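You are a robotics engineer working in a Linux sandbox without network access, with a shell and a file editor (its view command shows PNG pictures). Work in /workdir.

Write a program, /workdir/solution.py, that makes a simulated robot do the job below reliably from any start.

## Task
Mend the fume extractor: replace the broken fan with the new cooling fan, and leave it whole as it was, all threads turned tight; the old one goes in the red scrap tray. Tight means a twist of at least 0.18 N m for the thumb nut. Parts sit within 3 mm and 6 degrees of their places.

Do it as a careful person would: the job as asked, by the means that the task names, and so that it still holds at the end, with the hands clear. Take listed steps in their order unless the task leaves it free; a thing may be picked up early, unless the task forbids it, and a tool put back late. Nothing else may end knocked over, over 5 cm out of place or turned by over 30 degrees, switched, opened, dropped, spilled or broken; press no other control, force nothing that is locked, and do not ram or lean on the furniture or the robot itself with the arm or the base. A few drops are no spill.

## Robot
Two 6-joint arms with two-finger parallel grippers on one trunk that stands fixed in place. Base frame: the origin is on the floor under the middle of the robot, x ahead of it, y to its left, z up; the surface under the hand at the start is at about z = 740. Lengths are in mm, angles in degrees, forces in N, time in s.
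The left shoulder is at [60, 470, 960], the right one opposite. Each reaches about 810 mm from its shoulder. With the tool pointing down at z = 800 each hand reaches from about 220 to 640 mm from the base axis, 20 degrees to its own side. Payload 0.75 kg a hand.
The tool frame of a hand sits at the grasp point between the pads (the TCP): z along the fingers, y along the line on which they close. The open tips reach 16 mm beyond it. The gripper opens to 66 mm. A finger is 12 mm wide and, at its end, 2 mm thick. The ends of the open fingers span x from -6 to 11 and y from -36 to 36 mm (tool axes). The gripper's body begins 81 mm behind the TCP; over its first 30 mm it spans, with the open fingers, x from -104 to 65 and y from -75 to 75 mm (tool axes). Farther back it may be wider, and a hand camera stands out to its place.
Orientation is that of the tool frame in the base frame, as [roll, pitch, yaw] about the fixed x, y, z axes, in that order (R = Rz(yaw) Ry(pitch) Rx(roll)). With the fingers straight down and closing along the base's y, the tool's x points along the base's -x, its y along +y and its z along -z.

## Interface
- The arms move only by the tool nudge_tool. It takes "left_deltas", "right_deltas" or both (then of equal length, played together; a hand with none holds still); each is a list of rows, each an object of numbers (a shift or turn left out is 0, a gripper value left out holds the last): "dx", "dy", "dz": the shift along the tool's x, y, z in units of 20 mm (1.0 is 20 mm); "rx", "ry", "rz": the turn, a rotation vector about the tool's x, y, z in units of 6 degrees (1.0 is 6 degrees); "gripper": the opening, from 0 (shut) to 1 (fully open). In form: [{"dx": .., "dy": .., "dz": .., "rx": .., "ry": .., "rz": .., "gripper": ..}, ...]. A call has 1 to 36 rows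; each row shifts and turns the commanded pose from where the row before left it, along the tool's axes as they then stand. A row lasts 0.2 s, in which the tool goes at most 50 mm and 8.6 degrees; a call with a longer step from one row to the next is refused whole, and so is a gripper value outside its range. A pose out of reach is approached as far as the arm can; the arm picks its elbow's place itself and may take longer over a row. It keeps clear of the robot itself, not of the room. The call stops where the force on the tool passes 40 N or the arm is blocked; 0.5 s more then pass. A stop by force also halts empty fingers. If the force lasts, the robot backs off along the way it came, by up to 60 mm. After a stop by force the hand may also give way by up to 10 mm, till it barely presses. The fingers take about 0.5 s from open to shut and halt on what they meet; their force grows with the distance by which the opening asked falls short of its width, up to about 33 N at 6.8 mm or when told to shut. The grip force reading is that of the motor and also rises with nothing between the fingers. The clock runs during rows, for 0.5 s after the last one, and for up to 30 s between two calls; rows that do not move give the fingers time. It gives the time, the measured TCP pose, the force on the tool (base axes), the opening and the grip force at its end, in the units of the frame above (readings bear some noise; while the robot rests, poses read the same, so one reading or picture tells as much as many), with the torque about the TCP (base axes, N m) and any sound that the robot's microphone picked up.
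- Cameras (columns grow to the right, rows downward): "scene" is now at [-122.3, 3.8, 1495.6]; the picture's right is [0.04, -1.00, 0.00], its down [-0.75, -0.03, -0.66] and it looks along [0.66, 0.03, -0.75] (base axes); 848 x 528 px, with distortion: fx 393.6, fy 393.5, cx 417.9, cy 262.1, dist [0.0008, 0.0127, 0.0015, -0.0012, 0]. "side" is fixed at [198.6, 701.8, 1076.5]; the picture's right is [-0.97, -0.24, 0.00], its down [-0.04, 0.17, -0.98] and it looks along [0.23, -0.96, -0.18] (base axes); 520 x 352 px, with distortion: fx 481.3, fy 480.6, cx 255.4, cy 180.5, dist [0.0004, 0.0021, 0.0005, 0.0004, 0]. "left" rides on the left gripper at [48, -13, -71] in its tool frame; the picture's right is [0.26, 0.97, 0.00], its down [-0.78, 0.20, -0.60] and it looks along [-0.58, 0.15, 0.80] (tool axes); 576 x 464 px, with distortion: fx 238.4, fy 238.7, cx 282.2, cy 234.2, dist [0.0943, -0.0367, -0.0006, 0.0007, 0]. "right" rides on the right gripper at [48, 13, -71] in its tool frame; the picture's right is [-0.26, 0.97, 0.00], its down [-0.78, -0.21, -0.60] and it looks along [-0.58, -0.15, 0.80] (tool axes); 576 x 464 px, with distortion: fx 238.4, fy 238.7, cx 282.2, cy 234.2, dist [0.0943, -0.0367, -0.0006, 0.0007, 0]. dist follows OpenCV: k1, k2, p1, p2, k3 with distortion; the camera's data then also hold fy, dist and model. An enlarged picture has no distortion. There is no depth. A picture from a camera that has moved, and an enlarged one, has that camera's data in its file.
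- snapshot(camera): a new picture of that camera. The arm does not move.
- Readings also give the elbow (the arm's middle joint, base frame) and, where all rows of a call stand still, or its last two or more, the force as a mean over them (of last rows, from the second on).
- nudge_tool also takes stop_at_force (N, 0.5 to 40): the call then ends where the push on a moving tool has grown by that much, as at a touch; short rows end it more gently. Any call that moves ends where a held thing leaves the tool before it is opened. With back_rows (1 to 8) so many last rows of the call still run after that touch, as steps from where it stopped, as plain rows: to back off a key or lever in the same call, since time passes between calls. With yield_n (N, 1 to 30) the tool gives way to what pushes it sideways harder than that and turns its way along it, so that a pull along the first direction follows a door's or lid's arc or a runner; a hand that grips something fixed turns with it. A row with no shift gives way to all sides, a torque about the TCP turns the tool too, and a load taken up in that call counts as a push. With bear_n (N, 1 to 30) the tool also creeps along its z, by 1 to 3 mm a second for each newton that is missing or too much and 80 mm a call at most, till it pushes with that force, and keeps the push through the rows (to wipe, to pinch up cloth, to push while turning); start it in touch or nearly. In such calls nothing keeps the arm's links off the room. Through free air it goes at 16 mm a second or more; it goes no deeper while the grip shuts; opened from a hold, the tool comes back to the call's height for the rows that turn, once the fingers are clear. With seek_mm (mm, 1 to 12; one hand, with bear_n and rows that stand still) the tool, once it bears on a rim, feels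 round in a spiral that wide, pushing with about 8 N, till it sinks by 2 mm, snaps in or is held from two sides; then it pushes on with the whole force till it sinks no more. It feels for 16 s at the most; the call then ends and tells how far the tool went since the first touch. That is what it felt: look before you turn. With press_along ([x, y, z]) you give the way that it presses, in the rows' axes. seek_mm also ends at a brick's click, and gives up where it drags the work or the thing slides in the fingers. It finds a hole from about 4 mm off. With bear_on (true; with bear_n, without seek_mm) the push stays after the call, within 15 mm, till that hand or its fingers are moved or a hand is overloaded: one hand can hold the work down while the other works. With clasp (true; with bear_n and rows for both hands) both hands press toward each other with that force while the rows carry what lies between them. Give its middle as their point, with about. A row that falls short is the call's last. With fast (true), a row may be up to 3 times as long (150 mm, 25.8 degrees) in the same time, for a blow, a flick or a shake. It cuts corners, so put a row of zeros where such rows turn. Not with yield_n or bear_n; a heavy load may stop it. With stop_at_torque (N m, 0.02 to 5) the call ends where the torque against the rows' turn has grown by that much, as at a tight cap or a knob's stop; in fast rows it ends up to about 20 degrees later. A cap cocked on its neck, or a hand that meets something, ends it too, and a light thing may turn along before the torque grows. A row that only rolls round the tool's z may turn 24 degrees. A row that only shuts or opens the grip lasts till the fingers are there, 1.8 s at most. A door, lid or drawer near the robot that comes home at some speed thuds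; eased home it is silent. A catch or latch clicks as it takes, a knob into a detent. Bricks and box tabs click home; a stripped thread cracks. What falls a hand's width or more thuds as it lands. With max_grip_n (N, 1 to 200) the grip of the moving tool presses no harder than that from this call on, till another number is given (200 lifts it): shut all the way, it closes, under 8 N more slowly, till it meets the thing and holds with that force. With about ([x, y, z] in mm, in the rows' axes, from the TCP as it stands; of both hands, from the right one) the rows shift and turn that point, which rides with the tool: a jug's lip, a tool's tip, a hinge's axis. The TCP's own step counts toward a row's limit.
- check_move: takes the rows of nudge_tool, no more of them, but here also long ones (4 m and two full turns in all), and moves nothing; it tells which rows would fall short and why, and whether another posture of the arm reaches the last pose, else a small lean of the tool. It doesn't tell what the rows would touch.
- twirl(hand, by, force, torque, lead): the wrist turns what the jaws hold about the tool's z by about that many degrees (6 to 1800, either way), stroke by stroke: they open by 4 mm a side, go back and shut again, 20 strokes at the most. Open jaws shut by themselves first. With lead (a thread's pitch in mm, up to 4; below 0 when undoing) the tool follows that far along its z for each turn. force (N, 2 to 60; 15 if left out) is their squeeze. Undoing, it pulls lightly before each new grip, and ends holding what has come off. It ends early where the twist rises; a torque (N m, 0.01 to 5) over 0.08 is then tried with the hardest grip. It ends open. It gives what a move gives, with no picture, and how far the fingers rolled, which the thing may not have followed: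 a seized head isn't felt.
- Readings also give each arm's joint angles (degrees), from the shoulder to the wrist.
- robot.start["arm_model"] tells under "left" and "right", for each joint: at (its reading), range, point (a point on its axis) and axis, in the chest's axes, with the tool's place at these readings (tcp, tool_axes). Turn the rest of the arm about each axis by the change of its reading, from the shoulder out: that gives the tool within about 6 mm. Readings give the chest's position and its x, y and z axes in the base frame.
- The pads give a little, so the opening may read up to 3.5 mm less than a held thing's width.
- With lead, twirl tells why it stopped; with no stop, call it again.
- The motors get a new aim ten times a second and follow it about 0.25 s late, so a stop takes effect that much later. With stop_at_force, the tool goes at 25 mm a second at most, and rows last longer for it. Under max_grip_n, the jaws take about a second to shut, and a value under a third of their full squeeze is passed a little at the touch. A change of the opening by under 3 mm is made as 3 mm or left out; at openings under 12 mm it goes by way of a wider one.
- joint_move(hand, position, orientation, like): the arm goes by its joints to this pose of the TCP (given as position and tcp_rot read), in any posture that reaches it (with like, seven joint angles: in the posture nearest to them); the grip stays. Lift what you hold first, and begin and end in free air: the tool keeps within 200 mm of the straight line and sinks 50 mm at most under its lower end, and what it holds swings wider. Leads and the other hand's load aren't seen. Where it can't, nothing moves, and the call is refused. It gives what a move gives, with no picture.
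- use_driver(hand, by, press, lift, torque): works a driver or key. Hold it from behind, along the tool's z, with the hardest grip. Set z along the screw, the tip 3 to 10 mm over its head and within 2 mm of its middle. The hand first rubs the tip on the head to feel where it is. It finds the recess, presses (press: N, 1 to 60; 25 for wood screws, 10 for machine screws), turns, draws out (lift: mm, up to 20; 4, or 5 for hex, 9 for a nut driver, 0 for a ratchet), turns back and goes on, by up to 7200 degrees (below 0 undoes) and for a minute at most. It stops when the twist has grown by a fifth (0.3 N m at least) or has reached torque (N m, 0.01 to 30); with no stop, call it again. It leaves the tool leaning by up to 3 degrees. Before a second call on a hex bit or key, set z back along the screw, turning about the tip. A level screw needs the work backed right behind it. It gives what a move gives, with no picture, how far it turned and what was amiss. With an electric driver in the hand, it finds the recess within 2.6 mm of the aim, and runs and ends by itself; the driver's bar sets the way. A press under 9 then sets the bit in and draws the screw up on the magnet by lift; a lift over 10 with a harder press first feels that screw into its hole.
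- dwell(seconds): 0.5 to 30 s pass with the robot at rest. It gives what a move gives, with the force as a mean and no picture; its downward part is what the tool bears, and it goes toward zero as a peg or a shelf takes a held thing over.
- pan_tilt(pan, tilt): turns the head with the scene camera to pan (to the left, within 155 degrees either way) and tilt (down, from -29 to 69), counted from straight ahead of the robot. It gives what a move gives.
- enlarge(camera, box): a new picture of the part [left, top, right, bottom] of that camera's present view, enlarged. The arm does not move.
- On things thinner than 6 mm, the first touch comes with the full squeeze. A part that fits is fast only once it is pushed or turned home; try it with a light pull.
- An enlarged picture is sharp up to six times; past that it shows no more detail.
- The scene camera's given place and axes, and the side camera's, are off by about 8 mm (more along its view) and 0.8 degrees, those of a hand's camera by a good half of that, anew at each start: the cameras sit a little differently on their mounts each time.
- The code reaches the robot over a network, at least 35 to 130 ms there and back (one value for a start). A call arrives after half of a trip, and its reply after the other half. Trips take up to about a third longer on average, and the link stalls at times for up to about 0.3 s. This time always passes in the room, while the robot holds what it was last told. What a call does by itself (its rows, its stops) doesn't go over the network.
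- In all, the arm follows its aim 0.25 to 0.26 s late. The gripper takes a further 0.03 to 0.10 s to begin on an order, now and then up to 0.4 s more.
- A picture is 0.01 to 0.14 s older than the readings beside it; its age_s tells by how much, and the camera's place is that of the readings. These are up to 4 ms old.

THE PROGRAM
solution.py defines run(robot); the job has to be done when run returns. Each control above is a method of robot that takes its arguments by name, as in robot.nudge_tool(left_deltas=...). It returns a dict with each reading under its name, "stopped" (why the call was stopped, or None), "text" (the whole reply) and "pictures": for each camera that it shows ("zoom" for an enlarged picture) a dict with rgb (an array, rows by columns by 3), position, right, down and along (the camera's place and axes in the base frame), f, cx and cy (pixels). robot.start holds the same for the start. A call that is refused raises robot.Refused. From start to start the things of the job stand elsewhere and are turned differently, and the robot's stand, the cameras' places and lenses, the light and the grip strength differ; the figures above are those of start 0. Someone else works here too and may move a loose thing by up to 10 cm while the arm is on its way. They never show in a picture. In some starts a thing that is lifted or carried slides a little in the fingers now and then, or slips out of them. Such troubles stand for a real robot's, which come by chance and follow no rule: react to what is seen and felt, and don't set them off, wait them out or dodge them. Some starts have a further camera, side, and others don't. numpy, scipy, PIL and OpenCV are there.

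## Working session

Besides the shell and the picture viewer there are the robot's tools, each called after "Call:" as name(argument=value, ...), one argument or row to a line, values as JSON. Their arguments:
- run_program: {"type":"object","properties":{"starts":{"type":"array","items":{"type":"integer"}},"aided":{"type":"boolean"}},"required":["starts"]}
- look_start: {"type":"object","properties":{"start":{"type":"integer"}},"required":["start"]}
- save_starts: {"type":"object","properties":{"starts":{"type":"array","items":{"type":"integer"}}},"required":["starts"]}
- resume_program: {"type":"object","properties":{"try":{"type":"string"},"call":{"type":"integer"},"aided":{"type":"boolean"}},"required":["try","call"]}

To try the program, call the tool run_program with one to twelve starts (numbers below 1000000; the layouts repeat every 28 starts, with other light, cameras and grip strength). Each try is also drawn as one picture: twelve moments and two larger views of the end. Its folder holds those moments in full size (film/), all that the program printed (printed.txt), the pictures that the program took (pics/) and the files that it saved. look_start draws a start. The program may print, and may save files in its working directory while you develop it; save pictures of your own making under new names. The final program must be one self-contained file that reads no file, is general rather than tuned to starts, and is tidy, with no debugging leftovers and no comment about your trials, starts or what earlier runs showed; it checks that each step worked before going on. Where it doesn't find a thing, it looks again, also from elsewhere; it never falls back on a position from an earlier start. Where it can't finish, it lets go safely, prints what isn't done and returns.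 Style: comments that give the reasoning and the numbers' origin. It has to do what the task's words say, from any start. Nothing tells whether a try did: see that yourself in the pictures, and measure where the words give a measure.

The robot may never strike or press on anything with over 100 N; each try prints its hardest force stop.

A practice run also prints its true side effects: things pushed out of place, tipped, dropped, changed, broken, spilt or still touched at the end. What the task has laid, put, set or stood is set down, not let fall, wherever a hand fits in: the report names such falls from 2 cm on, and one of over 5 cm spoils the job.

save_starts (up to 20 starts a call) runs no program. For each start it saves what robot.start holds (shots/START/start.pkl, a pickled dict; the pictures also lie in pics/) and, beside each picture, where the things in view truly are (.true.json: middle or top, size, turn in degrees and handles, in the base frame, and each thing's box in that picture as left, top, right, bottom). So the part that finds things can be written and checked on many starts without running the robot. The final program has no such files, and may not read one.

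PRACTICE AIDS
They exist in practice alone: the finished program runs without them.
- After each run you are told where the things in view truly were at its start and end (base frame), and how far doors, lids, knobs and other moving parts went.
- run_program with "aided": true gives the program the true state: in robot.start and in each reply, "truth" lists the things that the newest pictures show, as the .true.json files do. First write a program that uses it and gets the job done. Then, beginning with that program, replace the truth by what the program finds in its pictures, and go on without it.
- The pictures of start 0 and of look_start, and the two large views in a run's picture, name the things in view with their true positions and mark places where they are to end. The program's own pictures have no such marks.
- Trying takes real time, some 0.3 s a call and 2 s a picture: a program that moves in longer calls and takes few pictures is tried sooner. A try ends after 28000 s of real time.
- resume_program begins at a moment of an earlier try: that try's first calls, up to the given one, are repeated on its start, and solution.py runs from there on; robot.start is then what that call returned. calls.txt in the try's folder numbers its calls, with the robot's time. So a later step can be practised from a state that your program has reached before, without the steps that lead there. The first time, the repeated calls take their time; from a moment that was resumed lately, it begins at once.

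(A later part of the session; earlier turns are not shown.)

```bash
cd /workdir; ls; ls dev; wc -l dev/p*.py dev/h.py; cat dev/p1_geom.py dev/p2_vision.py
```

```text
dev
pics
runs
shots
solution.py
start0
truths.txt
build.sh
calib.py
ed.py
h.py
lg.sh
lib.py
mont.py
old
p1_geom.py
p2_vision.py
p3_kin.py
p4_shapes.py
p5_hand.py
p6_bench.py
p7_plan.py
p8_job.py
roll.pkl
sv.py
t10.py
t11.py
t12.py
t13.py
t14.py
t15.py
t9.py
truth0.py
x.py
xu2.py
   83 dev/p1_geom.py
  306 dev/p2_vision.py
   45 dev/p3_kin.py
  139 dev/p4_shapes.py
  263 dev/p5_hand.py
  254 dev/p6_bench.py
  163 dev/p7_plan.py
  452 dev/p8_job.py
   76 dev/h.py
 1781 total
import cv2
import numpy as np
from scipy.spatial import ConvexHull
from scipy.spatial.transform import Rotation

# ----------------------------------------------------------------------------------------------
# Frames. A pose is a 4 x 4 matrix; lengths are in mm, angles in degrees unless a name says "rad".
# ----------------------------------------------------------------------------------------------


def frame(rot=None, pos=(0, 0, 0)):
    T = np.eye(4)
    if rot is not None:
        T[:3, :3] = rot
    T[:3, 3] = pos
    return T


def shift(x=0.0, y=0.0, z=0.0):
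    return frame(pos=(x, y, z))


def turn(axes, angles):
    return frame(Rotation.from_euler(axes, angles, degrees=True).as_matrix())


def upright(pos, yaw):
    return shift(*pos) @ turn("z", yaw)


def inv(T):
    return frame(T[:3, :3].T, -T[:3, :3].T @ T[:3, 3])


def apply(T, points):
    return np.asarray(points, float) @ T[:3, :3].T + T[:3, 3]


def levelled(T, z):
    return upright((T[0, 3], T[1, 3], z), yaw_of(T))


def between(A, B, share):
    return frame((A @ untwist(share * twist(inv(A) @ B)))[:3, :3], A[:3, 3] + share * (B[:3, 3] - A[:3, 3]))


def twist(T):
    """A small pose as six numbers: its shift, then its rotation vector in radians."""
    return np.r_[T[:3, 3], Rotation.from_matrix(T[:3, :3]).as_rotvec()]


def untwist(v):
    return frame(Rotation.from_rotvec(v[3:]).as_matrix(), v[:3])


def yaw_of(T):
    return float(np.degrees(np.arctan2(T[1, 0], T[0, 0])))


def tilt_of(T):
    """Angle between the pose's z axis and the vertical, whichever way it points."""
    return float(np.degrees(np.arccos(min(1.0, abs(T[2, 2])))))


def angle_of(T):
    return float(np.degrees(np.linalg.norm(twist(T)[3:])))


def near(A, B, distance, angle):
    return norm(A[:3, 3] - B[:3, 3]) < distance and angle_of(inv(A) @ B) < angle


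def wrap(angle, period=360.0):
    return (angle + period / 2) % period - period / 2


def norm(v):
    return float(np.linalg.norm(v))


def unit(v):
    v = np.asarray(v, float)
    return v / np.maximum(np.linalg.norm(v, axis=-1, keepdims=True), 1e-9)


# ----------------------------------------------------------------------------------------------
# Pictures and the fitting of shapes to their edges
# ----------------------------------------------------------------------------------------------

# Each edge of a shape says how its inner side differs from its outer one, as weights on the
# logarithms of red, green and blue. Such differences don't depend on brightness or colour cast.
DARK = (-1 / 3, -1 / 3, -1 / 3)
LIGHT = (1 / 3, 1 / 3, 1 / 3)
DULL = (0.0, 0.0, -1.0)  # black against grey as well as against blue
BLUE = (-1.0, 0.0, 1.0)
WARM = (1.0, 0.0, -1.0)
YELLOW = (0.4, 0.6, -1.0)
RED = (1.0, -1.0, 0.0)
UP = np.array([0.0, 0.0, 1.0])


class View:
    """One picture with its lens and the best guess of its camera's pose."""

    def __init__(self, picture):
        self.rgb = np.asarray(picture["rgb"])
        self.f = np.array([picture["f"], picture.get("fy", picture["f"])], float)
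        self.c = np.array([picture["cx"], picture["cy"]], float)
        self.dist = np.array(picture["dist"] if picture.get("dist") is not None else [0] * 5, float)
        axes = np.stack([picture["right"], picture["down"], picture["along"]], 1)
        self.pose = frame(Rotation.from_matrix(axes).as_matrix(), picture["position"])
        self.smooth = cv2.GaussianBlur(self.rgb.astype(np.float32), (0, 0), 0.8)
        self.size = np.array(self.rgb.shape[1::-1], float)
        self.hiders = []  # (shape, pose in the camera's frame) of what may stand in the way

    def lens(self, points):
        """Pixels of points that are given in the camera's frame."""
        z = np.maximum(points[..., 2], 1.0)
        x, y = np.clip(points[..., 0] / z, -2, 2), np.clip(points[..., 1] / z, -2, 2)
        k1, k2, p1, p2, k3 = self.dist
        r2 = np.minimum(x * x + y * y, 2.6)  # the polynomial folds back outside the picture
        s = 1 + r2 * (k1 + r2 * (k2 + r2 * k3))
        u = x * s + 2 * p1 * x * y + p2 * (r2 + 2 * x * x)
        v = y * s + p1 * (r2 + 2 * y * y) + 2 * p2 * x * y
        return np.stack([u, v], -1) * self.f + self.c

    def project(self, points):
        return self.lens(apply(inv(self.pose), points))

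    def rays(self, pixels):
        """Directions in the camera's frame."""
        K = np.array([[self.f[0], 0, self.c[0]], [0, self.f[1], self.c[1]], [0, 0, 1]])
        xy = cv2.undistortPoints(np.asarray(pixels, float).reshape(-1, 1, 2), K, self.dist)[:, 0]
        return np.c_[xy, np.ones(len(xy))]

    def on_level(self, pixels, z):
        rays = self.rays(pixels) @ self.pose[:3, :3].T
        return self.pose[:3, 3] + rays * ((z - self.pose[2, 3]) / np.minimum(rays[:, 2], -1e-3))[:, None]

    def inside(self, pixels, margin=0.0):
        return np.all((pixels >= margin) & (pixels <= self.size - 1 - margin), axis=-1)

    def hidden(self, points):
        """Which of these points (in the camera's frame) lie behind something that is known."""
        hidden = np.zeros(len(points), bool)
        for other, place in self.hiders:
            hidden |= other.hides(inv(place)[:3, 3], apply(inv(place), points), 0.0)
        return hidden

    def shows(self, points):
        points = apply(inv(self.pose), points)
        return (points[:, 2] > 15) & self.inside(self.lens(points), 1) & ~self.hidden(points)

    def tones(self, points):
        """Logarithms of red, green and blue where these points lie; 12 keeps the grain in black down."""
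        return np.log(self.colours(self.project(points)) + 12)

    def colours(self, pixels):
        pixels = np.asarray(pixels, np.float32)
        grid = pixels.reshape(-1, pixels.shape[-2], 2)
        out = cv2.remap(self.smooth, grid, None, cv2.INTER_LINEAR, borderMode=cv2.BORDER_REPLICATE)
        return out.reshape(pixels.shape[:-1] + (3,))


def outline(half_x, half_y, radius, step, centre=(0, 0)):
    """Points and outward normals round a rectangle with rounded corners (or round a circle)."""
    points, normals = [], []
    for k, (sx, sy) in enumerate(((1, 1), (-1, 1), (-1, -1), (1, -1))):
        corner = np.array([sx * (half_x - radius), sy * (half_y - radius)])
        count = max(2, int(round(radius * np.pi / 2 / step)))
        for a in (k + (np.arange(count) + 0.5) / count) * np.pi / 2:
            normals.append([np.cos(a), np.sin(a)])
            points.append(corner + radius * np.array(normals[-1]))
        side = np.array([np.cos((k + 1) * np.pi / 2), np.sin((k + 1) * np.pi / 2)])
        length = 2 * ((half_y if k % 2 else half_x) - radius)
        count = int(round(length / step))
        for s in (np.arange(count) + 0.5) / max(count, 1) * length:
            normals.append(side)
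            points.append(corner + radius * side + s * np.array([-side[1], side[0]]))
    return np.array(points) + centre, np.array(normals)


def along_line(start, end, step):
    count = max(1, int(round(norm(np.subtract(end, start)) / step)))
    return np.add(start, np.outer((np.arange(count) + 0.5) / count, np.subtract(end, start)))


class Shape:
    """The edges by which a thing is known in a picture, and the convex blocks that it fills."""

    def __init__(self):
        # A row: point, direction, a step to the inner side, the normal of the face on that side,
        # the contrast, and how many mm the true edge may lie off the drawn one.
        self.edges = np.zeros((0, 16))
        # The same for round bars, with their radius as a 17th number: their two side lines
        # depend on where they are seen from.
        self.rods = np.zeros((0, 17))
        self.blocks = []  # each a set of planes: outward normal and distance
        self.tops = np.zeros((0, 3))  # points on its upper faces, which a hand must keep clear of

    def add(self, points, along, inward, face, contrast, slack):
        columns = [np.broadcast_to(c, (len(points), 3)) for c in (points, along, inward, face, contrast)]
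        self.edges = np.vstack([self.edges, np.hstack(columns + [np.full((len(points), 1), slack)])])

    def ring(self, half_x, half_y, radius, z, contrast, side="top", centre=(0, 0), step=4.0, slack=0.1):
        """A level outline. Its inner side is the flat "top", or the wall "above" or "below" it.

        A "rim" is that part of a top's outline which stands against the background."""
        xy, out = outline(half_x, half_y, radius, step, centre)
        out = np.c_[out, np.zeros(len(out))]
        inward, face = {"top": (-out, UP), "rim": (-out, -out), "above": (UP, out), "below": (-UP, out)}[side]
        self.add(np.c_[xy, np.full(len(xy), z)], np.cross(UP, out), inward, face, contrast, slack)

    def circle(self, radius, z, contrast, side="top", centre=(0, 0), step=3.0, slack=0.1):
        self.ring(radius, radius, radius, z, contrast, side, centre, step, slack)

    def line(self, start, end, inward, face, contrast, step=3.0, slack=0.1):
        self.add(along_line(start, end, step), unit(np.subtract(end, start)), unit(inward), unit(face), contrast, slack)

    def rod(self, start, end, radius, contrast, step=3.0, slack=0.1):
        points = along_line(start, end, step)
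        rest = np.r_[unit(np.subtract(end, start)), np.zeros(6), contrast, slack, radius]
        self.rods = np.vstack([self.rods, np.c_[points, np.tile(rest, (len(points), 1))]])

    def block(self, half_x, half_y, radius, z0, z1, centre=(0, 0)):
        a = np.arange(16) * np.pi / 8
        out = np.c_[np.cos(a), np.sin(a)]
        reach = np.abs(out) @ [half_x - radius, half_y - radius] + radius + out @ np.array(centre, float)
        self.blocks.append(np.vstack([np.c_[out, np.zeros(16), reach], [0, 0, 1, z1], [0, 0, -1, -z0]]))
        for inset in np.arange(0, min(half_x, half_y), 14.0):
            xy = outline(half_x - inset, half_y - inset, max(radius - inset, 0), 12.0, centre)[0]
            self.tops = np.vstack([self.tops, np.c_[xy, np.full(len(xy), z1)]])

    def hull(self, points):
        self.blocks.append(np.unique(ConvexHull(points).equations.round(6), axis=0) * [1, 1, 1, -1])

    def grown(self, by):
        """Its blocks alone, larger by so many mm all round."""
        shape = Shape()
        shape.blocks = [planes + [0, 0, 0, by] for planes in self.blocks]
        return shape

    def clearance(self, poses, points):
        """For each of its poses, about how far its blocks stay from the points."""
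        if len(points) == 0:
            return np.full(len(poses), np.inf)
        local = (points - poses[:, None, :3, 3]) @ poses[:, :3, :3]
        return np.min([(local @ planes[:, :3].T - planes[:, 3]).max(2).min(1) for planes in self.blocks], 0)

    def joined(self, other, pose=np.eye(4)):
        """This shape with another one that stands at `pose` in it."""
        both, edges, rods = Shape(), other.edges.copy(), other.rods.copy()
        for rows in (edges, rods):
            rows[:, :12] = (rows[:, :12].reshape(-1, 3) @ pose[:3, :3].T).reshape(-1, 12)
            rows[:, :3] += pose[:3, 3]
        both.edges, both.rods = np.vstack([self.edges, edges]), np.vstack([self.rods, rods])
        both.blocks = self.blocks + [(planes * [1, 1, 1, -1]) @ inv(pose) * [1, 1, 1, -1] for planes in other.blocks]
        both.tops = np.vstack([self.tops, apply(pose, other.tops)])
        return both

    def edges_from(self, eye):
        rows = [self.edges]
        to_eye, along, radius = eye - self.rods[:, :3], self.rods[:, 3:6], self.rods[:, 16:]
        across = to_eye - along * np.sum(to_eye * along, 1, keepdims=True)
        near = np.minimum(radius / np.maximum(np.linalg.norm(across, axis=1, keepdims=True), 1e-6), 0.9)
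        for sign in (-1, 1):
            out = near * unit(across) + sign * np.sqrt(1 - near ** 2) * np.cross(along, unit(across))
            rows.append(np.c_[self.rods[:, :3] + radius * out, along, -out, unit(across), self.rods[:, 12:16]])
        rows = np.vstack(rows)
        # a face that is seen at under 7 degrees is too narrow to give a clean edge
        return rows[np.sum(unit(eye - rows[:, :3]) * rows[:, 9:12], 1) > 0.12]

    def hides(self, eye, points, grown):
        """Which points can't be seen from the eye, with the blocks grown by so many mm."""
        hidden = np.zeros(len(points), bool)
        for planes in self.blocks:
            room = planes[:, 3] + grown - points @ planes[:, :3].T
            rate = (eye - points) @ planes[:, :3].T
            t = room / np.where(np.abs(rate) < 1e-9, 1e-9, rate)
            enter = np.max(np.where(rate < -1e-9, t, 0), 1)
            leave = np.min(np.where(rate < -1e-9, 1, t), 1)
            hidden |= enter < np.minimum(leave, 1)
        return hidden


def visible_edges(view, shape, seen, margin=3.0):
    """The shape's edges that the view shows when the shape stands at `seen` in the camera's frame.

    Gives their points in the camera's frame, their pixels, their normals in the picture (pointing
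    to the inner side), contrasts and slacks."""
    eye = inv(seen)[:3, 3]
    rows = shape.edges_from(eye)
    rows = rows[~shape.hides(eye, rows[:, :3], -0.35)]
    points = apply(seen, rows[:, :3])
    pixels = view.lens(points)
    keep = (points[:, 2] > 15) & view.inside(pixels, margin) & ~view.hidden(points)
    rows, points, pixels = rows[keep], points[keep], pixels[keep]
    along = unit(view.lens(points + 0.1 * rows[:, 3:6] @ seen[:3, :3].T) - pixels)
    inward = view.lens(points + 0.1 * rows[:, 6:9] @ seen[:3, :3].T) - pixels
    normals = np.c_[-along[:, 1], along[:, 0]]
    normals *= np.where(np.sum(normals * inward, 1) < 0, -1, 1)[:, None]
    return points, pixels, normals, rows[:, 12:15], rows[:, 15]


def edge_candidates(view, pixels, normals, contrasts, reach):
    """Up to three edges of the right kind within `reach` pixels along each normal.

    Gives their offsets in pixels and their strengths (0 where there is none)."""
    span = int(np.ceil(reach)) + 4
    steps = np.arange(-span, span + 1.0)
    along = np.c_[-normals[:, 1], normals[:, 0]]
    line = pixels[:, None] + steps[:, None] * normals[:, None]
    colour = sum(view.colours(line + k * along[:, None]) for k in (-1.2, 0, 1.2)) / 3
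    tone = np.einsum("nsc,nc->ns", np.log(colour + 12), contrasts)
    rise = np.zeros_like(tone)
    rise[:, 2:-2] = tone[:, 4:] - tone[:, :-4]
    # The place comes from the plain colour gradient, since the logarithm would pull it to the dark side.
    slope = np.zeros_like(tone)
    slope[:, 1:-1] = np.linalg.norm(colour[:, 2:] - colour[:, :-2], axis=2)
    peak = np.zeros(tone.shape, bool)
    peak[:, 1:-1] = (slope[:, 1:-1] >= slope[:, :-2]) & (slope[:, 1:-1] > slope[:, 2:])
    strength = np.where(peak & (rise > 0.09) & (np.abs(steps) <= span - 4) & view.inside(line, 1), rise, 0)
    best = np.clip(np.argsort(-strength, 1)[:, :3], 1, 2 * span - 1)
    before, at, after = (np.take_along_axis(slope, best + k, 1) for k in (-1, 0, 1))
    fraction = np.clip(0.5 * (before - after) / np.minimum(before - 2 * at + after, -1e-6), -0.5, 0.5)
    strength = np.take_along_axis(strength, best, 1)
    return steps[best] + fraction, np.where(strength > 0.3 * strength[:, :1], strength, 0)


class Fit:
    """What a fit found: the pose, the share of visible edges that matched, and its firmness."""

    def __init__(self, pose, share=0.0, count=0, information=np.zeros((6, 6))):
        self.pose, self.share, self.count, self.information = pose, share, count, information


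def fit_shape(view, shape, guess, spread, reaches, prior=None):
    """Move the shape from `guess` (base frame) till its edges lie on those in the view.

    spread: how far (three mm, three degrees, in the shape's axes) the pose may lie from `prior`.
    reaches: how many mm around each edge is searched, round by round."""
    pose, prior = guess, guess if prior is None else prior
    stiffness = np.diag(1 / np.maximum(np.r_[spread[:3], np.radians(spread[3:])], 1e-4) ** 2)
    for reach in reaches:
        seen = inv(view.pose) @ pose
        points, pixels, normals, contrasts, slack = visible_edges(view, shape, seen)
        if len(points) < 12:
            return Fit(pose)
        scale = view.f[0] / np.median(points[:, 2])
        window, noise = max(reach * scale, 2.5), np.hypot(0.35, slack * scale)
        offsets, strengths = edge_candidates(view, pixels, normals, contrasts, window)
        local = apply(inv(seen), points)
        moves = [np.broadcast_to(e, local.shape) for e in np.eye(3)] + [np.cross(e, local) / 50 for e in np.eye(3)]
        slopes = [np.sum((view.lens(points + 0.05 * m @ seen[:3, :3].T) - pixels) * normals, 1) / 0.05 for m in moves]
        slopes = np.stack(slopes, 1) * [1, 1, 1, 50, 50, 50]
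        step, away = np.zeros(6), twist(inv(prior) @ pose)
        for width in (1.0, 0.7, 0.5, 0.35, 0.25):
            # Each sample pulls toward its nearest candidate, the less the farther off that is.
            limit = np.maximum(window * width * 1.3, 3.5 * noise)
            misses = np.where(strengths > 0, offsets - (slopes @ step)[:, None], 1e6)
            miss = np.take_along_axis(misses, np.argmin(np.abs(misses), 1)[:, None], 1)[:, 0]
            weights = np.maximum(1 - (miss / limit) ** 2, 0) ** 2 / np.maximum(noise, limit / 5) ** 2
            weights *= 0.25  # neighbouring samples share their errors
            information = slopes.T @ (weights[:, None] * slopes)
            step += np.linalg.solve(information + stiffness, slopes.T @ (weights * miss) - stiffness @ (away + step))
        pose = pose @ untwist(step)
    matched = np.abs(miss) < 3 * noise
    return Fit(pose, float(matched.mean()), int(matched.sum()), information)


def slide_shape(view, shape, guess, reach):
    """Slide the shape's picture by up to `reach` mm to where most edges fit; gives pose and score."""
    seen = inv(view.pose) @ guess
    points, pixels, normals, contrasts, _ = visible_edges(view, shape, seen)
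    if len(points) < 8:
        return guess, 0.0
    pick = np.linspace(0, len(points) - 1, min(len(points), 160)).astype(int)
    pixels, normals, contrasts = pixels[pick], normals[pick], contrasts[pick]
    middle = points.mean(0)
    scale = view.f[0] / middle[2]
    gap = max(2.0, reach * scale / 14)
    steps = np.arange(-14, 15) * min(gap, reach * scale / 14)
    slides = np.stack(np.meshgrid(steps, steps), -1).reshape(-1, 2)
    at = pixels[:, None] + slides
    rise = np.log((view.colours(at + gap * normals[:, None]) + 12) / (view.colours(at - gap * normals[:, None]) + 12))
    scores = np.clip(np.einsum("nsc,nc->ns", rise, contrasts), -0.3, 0.5).mean(0) / 0.5
    best = np.argmax(scores)
    before, after = unit(view.rays(view.lens(middle) + np.array([[0, 0], slides[best]])))
    return view.pose @ untwist(np.r_[0, 0, 0, np.cross(before, after)]) @ seen, float(scores[best])
```

```bash
cd /workdir; cat dev/p3_kin.py dev/p4_shapes.py dev/p5_hand.py
```

```text
# ----------------------------------------------------------------------------------------------
# Arm kinematics
# ----------------------------------------------------------------------------------------------


class Chain:
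    """Forward and inverse kinematics of one arm, from robot.start["arm_model"]."""

    def __init__(self, model, chest):
        self.used = [k for k, (low, high) in enumerate(model["range"]) if high > low]
        self.home = np.array(model["at"], float)[self.used]
        self.range = np.array(model["range"], float)[self.used]
        self.points = apply(chest, np.array(model["point"], float)[self.used])
        self.axes = unit(np.array(model["axis"], float)[self.used] @ chest[:3, :3].T)
        axes = Rotation.from_matrix(np.array(model["tool_axes"], float).T).as_matrix()
        self.tool = chest @ frame(axes, model["tcp"])

    def joints(self, q):
        """The tool's pose, and each joint's point and axis."""
        turns = Rotation.from_rotvec(self.axes * np.radians(q - self.home)[:, None]).as_matrix()
        T, points, axes = np.eye(4), [], []
        for rot, point, axis in zip(turns, self.points, self.axes):
            points.append(apply(T, point))
            axes.append(T[:3, :3] @ axis)
            T = T @ frame(rot, point - rot @ point)
        return T @ self.tool, np.array(points), np.array(axes)

    def pose(self, q):
        return self.joints(q)[0]

    def solve(self, goal, q):
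        """Joint angles near q that give this pose, or None where there are none."""
        q = np.array(q, float)
        for _ in range(60):
            T, points, axes = self.joints(q)
            miss = np.r_[goal[:3, 3] - T[:3, 3], 200 * twist(goal @ inv(T))[3:]]
            if norm(miss) < 0.01:
                return q
            J = np.vstack([np.cross(axes, T[:3, 3] - points).T, 200 * axes.T])
            step = np.degrees(np.linalg.solve(J.T @ J + np.eye(6), J.T @ miss))
            q += step * min(1.0, 20 / max(np.abs(step).max(), 1e-9))
            q = np.clip(q, self.range[:, 0], self.range[:, 1])
        return None


# ----------------------------------------------------------------------------------------------
# The things. Sizes were measured in close pictures. Each frame has its origin under the middle
# of the thing, z up, and x along its length.
# ----------------------------------------------------------------------------------------------

BOARD_Z = 748.0  # the bench at 740 and the 8 mm parts board on it
DECK_Z = 40.0  # top of the extractor's base, where the fans and the shroud stand
STACK_H = 47.0  # shroud 24, filter 13, grille 10
STUD_X, STUD_TOP = 65.0, 99.0
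FAN_X, FAN_H = 25.5, 20.0
SIDES = (-1, 1)
SQUARE = ((1, 1), (-1, 1), (-1, -1), (1, -1))
NUT_H, NUT_R = 14.0, 12.5
TRAY_FLOOR = 4.0
BOARD_HALF = np.array([320.0, 150.0])
TIP = 16.0  # the fingertips reach this far beyond the TCP


def make_base():
    shape = Shape()
    # a 180 x 84 mm box with edges rounded to 4 mm
    for z in (36.0, 5.0):
        for s in (-1, 1):
            shape.rod((-86, 38 * s, z), (86, 38 * s, z), 4, BLUE, 4, 0.15 if z > 20 else 0.7)
            shape.rod((86 * s, -38, z), (86 * s, 38, z), 4, BLUE, 4, 0.15 if z > 20 else 0.7)
    corners = [(86 * sx, 38 * sy, z) for sx in (-1, 1) for sy in (-1, 1) for z in (5.0, 36.0)]
    for low, high in zip(corners[::2], corners[1::2]):
        shape.rod(low, high, 4, BLUE, 4, 0.15)
    shape.block(90, 42, 4, 0, DECK_Z)
    ways = unit([w for w in np.ndindex(3, 3, 3) if w != (1, 1, 1)] - np.ones(3))
    shape.blocks[0] = np.c_[ways, np.max(ways @ np.transpose(corners), 1) + 3.9]
    for side in SIDES:
        shape.circle(21.5, DECK_Z, DULL, centre=(side * FAN_X, 0))  # the vent under a fan
        shape.block(3, 3, 3, DECK_Z, STUD_TOP, centre=(side * STUD_X, 0))
    return shape


def make_stack(slots=True):
    """Shroud, filter and grille, one on the other."""
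    shape = Shape()
    shape.ring(76, 29, 5.7, 0, WARM, "above", slack=0.15)
    shape.ring(76, 29, 5.7, 24, WARM, "below")
    shape.ring(76, 29, 5.7, 37, BLUE, "above")
    shape.ring(76, 29, 5.7, STACK_H, BLUE, slack=0.15)
    for k in range(12 if slots else 0):
        shape.ring(2.87, 22.76, 2.87, STACK_H, DARK, centre=((k - 5.5) * 8.594, 0), step=6)
    shape.block(76, 29, 5.7, 0, STACK_H)
    return shape


def make_nut():
    shape = Shape()
    shape.circle(NUT_R, NUT_H, YELLOW, step=2)
    shape.circle(3.3, NUT_H, DARK, step=1.3)
    shape.rod((0, 0, 4), (0, 0, NUT_H), NUT_R, YELLOW, 2, 0.25)
    shape.block(NUT_R - 0.2, NUT_R - 0.2, NUT_R - 0.2, 3, NUT_H)
    return shape


def make_fan(white=True):
    shape = Shape()
    shape.ring(25, 25, 3.5, FAN_H, DULL, "rim", step=3)
    shape.ring(25, 25, 3.5, FAN_H, DARK, "below", step=3)
    shape.ring(25, 25, 3.5, 0, DARK, "above", step=3, slack=0.3)
    shape.circle(23.05, FAN_H, DARK, step=3)
    for sx, sy in SQUARE:
        shape.circle(2.0, FAN_H, DARK, centre=(20 * sx, 20 * sy), step=1.2)
        shape.rod((21.5 * sx, 21.5 * sy, 1), (21.5 * sx, 21.5 * sy, FAN_H - 1), 3.5, DULL)
    if white:
        shape.circle(10.25, 18.25, LIGHT, slack=0.2)
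    shape.block(25, 25, 3.5, 0, 18.25)
    return shape


def make_tray():
    shape = Shape()
    shape.ring(55, 50, 9, 30, RED, "rim", step=5, slack=0.6)
    shape.ring(54, 49, 9, 0, RED, "above", step=5, slack=1.2)
    for sx, sy in SQUARE:
        shape.rod((46 * sx, 41 * sy, 3), (46 * sx, 41 * sy, 27), 8.7, RED, 5, 1.0)
    shape.block(54, 49, 9, 0, TRAY_FLOOR)
    for s in SIDES:
        shape.block(2, 47, 2, 0, 29.5, centre=(52.5 * s, 0))
        shape.block(52, 2, 2, 0, 29.5, centre=(0, 47.5 * s))
    return shape


def make_board():
    """The parts board, which is less green than the mat; its frame lies in its top face."""
    shape = Shape()
    shape.ring(*BOARD_HALF, 12, 0, RED, "rim", step=12, slack=0.3)
    shape.ring(*BOARD_HALF, 12, -8, RED, "above", step=12, slack=0.5)
    return shape


def make_fingers(gap):
    """The outline of both fingers as their own camera sees it, in the tool frame."""
    shape = Shape()
    for s in (-1, 1):
        def at(x, y, z):
            return np.array([x, s * (gap / 2 + y), z])
        face = (48, 0, -71)
        shape.line(at(7.9, 3.0, 14), at(12.75, 13.3, -10), (0, -s, 0), face, DARK, 2, 0.05)
        shape.line(at(6.0, -0.08, TIP), at(-0.8, -0.08, TIP), (0, s, -1), face, DARK, 0.6, 0.05)
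        shape.line(at(-3.0, 0.12, 14), at(-13.05, 2.86, -14), (1, s, 0), face, DARK, 2, 0.05)
    return shape


def make_jaws(gap):
    """Blocks a little larger than the fingers."""
    shape = Shape()
    for s in SIDES:
        rims = ((TIP + 0.7, -3, 8.3, -0.7, 3), (-14, -14.5, 15, 2, 16.5), (-32, -21, 20, 3.5, 25))
        shape.hull([(x, s * (gap / 2 + y), z) for z, *xy in rims for x in xy[:2] for y in xy[2:]])
        shape.hull([(x, s * (gap / 2 + y), z) for x in (-25, 27) for y in (2, 32) for z in (-32, -81)])
    return shape


def make_gripper():
    """The gripper's body as the robot's data give it, and a housing round its camera."""
    shape = Shape()
    shape.hull([(x, y, z) for x in (-104, 65) for y in (-75, 75) for z in (-81, -230)])
    shape.hull([(x, y, z) for x in (25, 75) for y in (-35, 35) for z in (-52, -110)])
    return shape


def nut_seat(side, lift=0.0):
    return shift(side * STUD_X, 0, DECK_Z + STACK_H + lift)


def fan_seat(side, lift=0.0):
    return shift(side * FAN_X, 0, DECK_Z + lift)


BASE, STACK, PLAIN_STACK, NUT = make_base(), make_stack(), make_stack(False), make_nut()
WHITE_FAN, ANY_FAN, TRAY, BOARD, GRIPPER = make_fan(), make_fan(False), make_tray(), make_board(), make_gripper()
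STACK_SEAT = shift(z=DECK_Z)


# ----------------------------------------------------------------------------------------------
# One arm: where it truly is, and how it gets somewhere
# ----------------------------------------------------------------------------------------------

DOWN = turn("y", 180)  # the tool pointing down, its camera on the -x side
ROW_KEYS = ("dx", "dy", "dz", "rx", "ry", "rz")
ARM, WRIST = 605.0, 199.7  # from the shoulder to the wrist when stretched, and from there to the TCP
# Degrees by which each joint stays behind its command, measured by moving to and fro at 500 mm
# of reach: SAG whichever way it moved, DRAG in the way it moved.
SAG = np.array([0.0, -1.25, -0.37, 0.0, 0.0, 0.0])
DRAG = np.array([0.11, 0.93, 0.48, 0.17, 0.24, 0.12])
STIFFNESS = np.array([200.0, 200.0, 200.0, 40.0, 40.0, 10.0])  # N m per radian


class Trouble(Exception):
    """A step did not go as planned."""


class Link:
    """The robot with its latest readings."""

    def __init__(self, robot):
        self.robot, self.state = robot, robot.start

    def call(self, name, **arguments):
        try:
            reply = getattr(self.robot, name)(**arguments)
        except self.robot.Refused as refusal:
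            raise Trouble(f"{name} was refused: {refusal}") from None
        if "left_position" in reply:
            self.state = reply
        return reply

    def picture(self, camera, box=None):
        if box is None:
            return View(self.call("snapshot", camera=camera)["pictures"][camera])
        return View(self.call("enlarge", camera=camera, box=[int(round(b)) for b in box])["pictures"]["zoom"])


class Hand:
    def __init__(self, link, name):
        self.link, self.name, self.side = link, name, 1 if name == "left" else -1
        start = link.state
        chest = frame(np.array(start["chest axes"], float).T, start["chest position"])
        self.chain = Chain(start["arm_model"][name], chest)
        self.aim = self.chain.home.copy()  # the commanded pose, as joint angles
        self.mount = shift(48, -13 * self.side, -71) @ turn("xyz", [-36.64, 0, 90 - 14.84 * self.side])
        # The true pose is that of the readings with six joint offsets (radians) and a shift (mm).
        self.error = np.zeros(9)
        self.doubt = np.diag(np.r_[np.radians([0.6, 0.6, 0.8, 2, 2, 3]), 15, 15, 6] ** 2)
        self.fixed_at = self.angles()
        self.sag, self.drag = np.zeros(6), np.ones(6)  # how this arm differs from SAG and DRAG

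    def read(self, what):
        return self.link.state[f"{self.name}_{what}"]

    def angles(self):
        return np.array(self.read("joint angles"), float)[self.chain.used]

    def fine_angles(self):
        """The joint angles that go with the pose reading, which is the finer one in position."""
        q = self.chain.solve(self.reading(), self.angles())
        return self.angles() if q is None else q

    def gap(self):
        return float(self.read("finger_gap"))

    def reading(self):
        return shift(*self.read("position")) @ turn("xyz", self.read("tcp_rot"))

    def pose(self):
        """Where the tool truly is."""
        q = self.angles()
        true = shift(*self.error[6:]) @ self.chain.pose(q + np.degrees(self.error[:6]))
        return true @ inv(self.chain.pose(q)) @ self.reading()

    def wrist(self, goals):
        """The way from the shoulder to the wrist, for one pose of the tool or many."""
        return goals[..., :3, 3] - WRIST * goals[..., :3, 2] - self.error[6:] - self.chain.points[1]

    def bearing(self, goals):
        wrist = self.wrist(goals)
        return np.degrees(np.arctan2(wrist[..., 1], wrist[..., 0]))

    def roll_at(self, goals):
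        """About how far the last joint is turned from its middle."""
        return wrap(np.degrees(np.arctan2(-goals[..., 1, 0], -goals[..., 0, 0])) - self.bearing(goals))

    def slack(self, goals):
        """By how many mm the wrist stays within the stretched arm's length."""
        return ARM - np.linalg.norm(self.wrist(goals), axis=-1)

    def solve(self, goal):
        """The joint readings at which the tool is truly at `goal`."""
        guess = [-self.side * self.bearing(goal), 15, 75, 0, 90, np.clip(self.side * self.roll_at(goal), -170, 170)]
        q = self.chain.solve(shift(*-self.error[6:]) @ goal, guess) if self.slack(goal) > 3 else None
        if q is not None:
            q -= np.degrees(self.error[:6])
            if np.all((q > self.chain.range[:, 0] + 1) & (q < self.chain.range[:, 1] - 1)):
                return q
        raise Trouble(f"the {self.name} hand can't reach {np.round(goal[:3, 3])}")

    def rows(self, start, end):
        """The rows from one command to the next, each with the command that it ends at."""
        step = twist(inv(self.chain.pose(start)) @ self.chain.pose(end))
        rolls = np.allclose(start[:5], end[:5], atol=1e-9)
        turned = max(np.degrees(norm(step[3:])), np.abs(end - start).max())
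        aims = np.linspace(start, end, 1 + max(1, int(np.ceil(max(norm(step[:3]) / 45, turned / (23.5 if rolls else 8))))))
        for before, after in zip(aims, aims[1:]):
            step = twist(inv(self.chain.pose(before)) @ self.chain.pose(after))
            row = dict(zip(ROW_KEYS, map(float, np.r_[step[:3] / 20, np.degrees(step[3:]) / 6])))
            yield {"rz": row["rz"]} if rolls else row, after

    def play(self, path, opening=None, **options):
        """Command joint angles one after the other; a lone number in the path is a gap for the fingers.

        opening: a gap that they take on the way. Tells whether an asked-for stop on torque came."""
        plan, aim = [], self.aim
        for end in path:
            plan += [({"gripper": end / 66}, aim)] if np.isscalar(end) else self.rows(aim, end)
            aim = plan[-1][1]
        if opening is not None:
            plan[0][0]["gripper"] = opening / 66
        for first in range(0, len(plan), 36):
            rows, aims = zip(*plan[first:first + 36])
            stopped = self.link.call("nudge_tool", **{f"{self.name}_deltas": list(rows)}, **options)["stopped"]
            self.aim = aims[-1]
            if stopped:
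                self.rebase()
                if "torque" in stopped and "stop_at_torque" in options:
                    return True
                raise Trouble(f"the {self.name} hand was stopped: {stopped}")
        return False

    def line(self, start, end, step):
        """Joint angles along a straight line, in steps that fit a row."""
        A, B = self.chain.pose(start), self.chain.pose(end)
        poses = [self.chain.pose(q) for q in np.linspace(start, end, 5)]
        turned = sum(angle_of(inv(a) @ b) for a, b in zip(poses, poses[1:]))
        count = max(1, int(np.ceil(max(norm(B[:3, 3] - A[:3, 3]) / step, turned / 7.0))))
        path = []
        for share in np.arange(1, count + 1) / count:
            q = start + share * (end - start)
            straight = self.chain.solve(frame(self.chain.pose(q)[:3, :3], A[:3, 3] + share * (B[:3, 3] - A[:3, 3])), q)
            path.append(q if straight is None else straight)
        return path

    def friction(self, q):
        """A joint comes to rest short of its command: by a sag, plus a drag in the way it moved."""
        _, points, _ = self.chain.joints(q)
        load = norm((points[4] - points[1])[:2]) / 500  # the shoulder's grows with the arm's lever
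        return SAG * [1, load, 1, 1, 1, 1] + self.sag, DRAG * [1, load, 1, 1, 1, 1] * self.drag

    def rest(self):
        """The command that holds the arm where it is, with no joint pulling."""
        q = self.fine_angles()
        return q + self.friction(q)[0]

    def pushing(self, q, force):
        """What to add to the command so that the tool pushes with this force (N, base axes)."""
        T, points, axes = self.chain.joints(q)
        return np.degrees(np.cross(axes, T[:3, 3] - points) @ force / 1000 / STIFFNESS)

    def rebase(self):
        """Rows only add to the last command, so set that to a known pose."""
        self.aim = self.rest()
        pose = self.chain.pose(self.aim)
        self.link.call("joint_move", hand=self.name, position=pose[:3, 3].tolist(),
                       orientation=Rotation.from_matrix(pose[:3, :3]).as_euler("xyz", degrees=True).tolist(),
                       like=[float(a) for a in self.read("joint angles")])

    def move(self, *goals, opening=None, step=30.0, force=None):
        """Go along straight lines, each joint commanded ahead by what its friction holds back.

        force: what the tool is to push with. Without one it touches nothing, so a miss tells of friction."""
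        path, aims = [self.fine_angles()], []
        for goal in goals:
            first = len(path) - 1
            path += self.line(path[-1], self.solve(goal), step)
            for k in range(first + 1, len(path)):
                sag, drag = self.friction(path[k])
                heading = np.clip((path[k] - path[max(first, k - 8)]) / 0.08, -1, 1)
                aims.append(path[k] + sag + heading * drag + (0 if force is None else self.pushing(path[k], force)))
        self.play(aims + aims[-1:], opening)
        if force is None:
            short = np.clip(path[-1] - self.fine_angles(), -DRAG, DRAG)
            self.sag += 0.2 * short
            self.drag = np.clip(self.drag + 0.1 * heading * short / DRAG, 0.5, 1.6)

    def miss(self, goal):
        return self.pose()[:3, 3] - goal[:3, 3]

    def trim(self, goal):
        """Correct the last mm or two sideways by the wrist, whose short lever gives the finest steps."""
        q = self.fine_angles()
        T, points, axes = self.chain.joints(q)
        slopes = np.vstack([np.cross(axes, T[:3, 3] - points).T[:2], axes.T[2:]])[:, 3:]
        change = np.zeros(6)
        change[3:] = np.degrees(np.linalg.solve(slopes, np.r_[-self.miss(goal)[:2], twist(goal @ inv(self.pose()))[5]]))
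        sag, drag = self.friction(q)
        self.play([q + sag + change + np.clip(change / 0.08, -1, 1) * drag * 0.7] * 2)

    def place(self, goal, step=8.0, within=0.8, height=1.5, tries=4):
        """Move, and correct till the tool is so near sideways and in height."""
        for _ in range(tries):
            miss = self.miss(goal)
            if abs(miss[2]) > height or norm(miss[:2]) > 2.5 or angle_of(inv(goal) @ self.pose()) > 2:
                self.move(goal, step=step)
            elif norm(miss[:2]) > within:
                self.trim(goal)

    def seek(self):
        """Press the load straight down and feel round in a small spiral till it sinks."""
        self.link.call("nudge_tool", **{f"{self.name}_deltas": [{"dz": 0.0}] * 4}, bear_n=6, seek_mm=3,
                       press_along=(-self.reading()[2, :3]).tolist())
        self.rebase()

    def rolled(self, aim, angle):
        """The command that rolls the tool about its z; a positive angle tightens a thread."""
        return aim - [0, 0, 0, 0, 0, self.side * angle]

    def view(self, box=None):
        view = self.link.picture(self.name, box)
        view.pose = self.pose() @ self.mount
        view.hiders = [(make_jaws(self.gap()), inv(self.mount))]
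        return view

    def find_fingers(self):
        """Learn how the camera sits on its mount from where it sees the open fingers."""
        view, fingers = self.view([150, 110, 430, 300]), make_fingers(self.gap())
        view.pose, view.hiders = self.mount, []
        guess = slide_shape(view, fingers, np.eye(4), 13)[0]
        fit = fit_shape(view, fingers, guess, [5, 5, 5, 0.4, 0.4, 0.4], (4, 3, 2, 1, 0.6, 0.5), np.eye(4))
        if fit.share > 0.5:
            self.mount = inv(fit.pose) @ self.mount
        return fit.share > 0.5

    def fix(self, view, expected, doubt, fit):
        """A thing was expected here, within `doubt` (three mm, three degrees), and seen at fit.pose.

        Shares the difference between the arm's error and the thing (a Kalman step); gives its new pose."""
        q = self.angles()
        moved = min(1.0, 0.15 + np.abs(q - self.fixed_at).max() / 25)
        # The joints' play and sag change with the posture; the wrist's play is about 1.3 degrees.
        self.doubt += np.diag(np.r_[np.radians([0.25, 0.25, 0.3, 0.7, 0.7, 0.5]), 1, 1, 1] ** 2) * moved ** 2
        _, points, axes = self.chain.joints(q + np.degrees(self.error[:6]))
        back = expected[:3, :3].T
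        slopes = np.zeros((6, 9))
        slopes[:3, :6] = back @ np.cross(axes, expected[:3, 3] - self.error[6:] - points).T
        slopes[3:, :6] = back @ axes.T
        slopes[:3, 6:] = back
        loose = np.diag(np.r_[doubt[:3], np.radians(doubt[3:])] ** 2)
        weight = fit.information @ np.linalg.inv(np.eye(6) + loose @ fit.information)
        self.doubt = np.linalg.inv(np.linalg.inv(self.doubt) + slopes.T @ weight @ slopes)
        seen, before, step = inv(view.pose) @ fit.pose, self.error.copy(), np.zeros(9)
        for _ in range(4):
            miss = twist(inv(expected) @ self.pose() @ self.mount @ seen) - slopes @ step
            step = -self.doubt @ slopes.T @ weight @ miss
            self.error = before + step
        self.fixed_at, view.pose = q, self.pose() @ self.mount
        return expected @ untwist(loose @ weight @ twist(inv(expected) @ view.pose @ seen))
```

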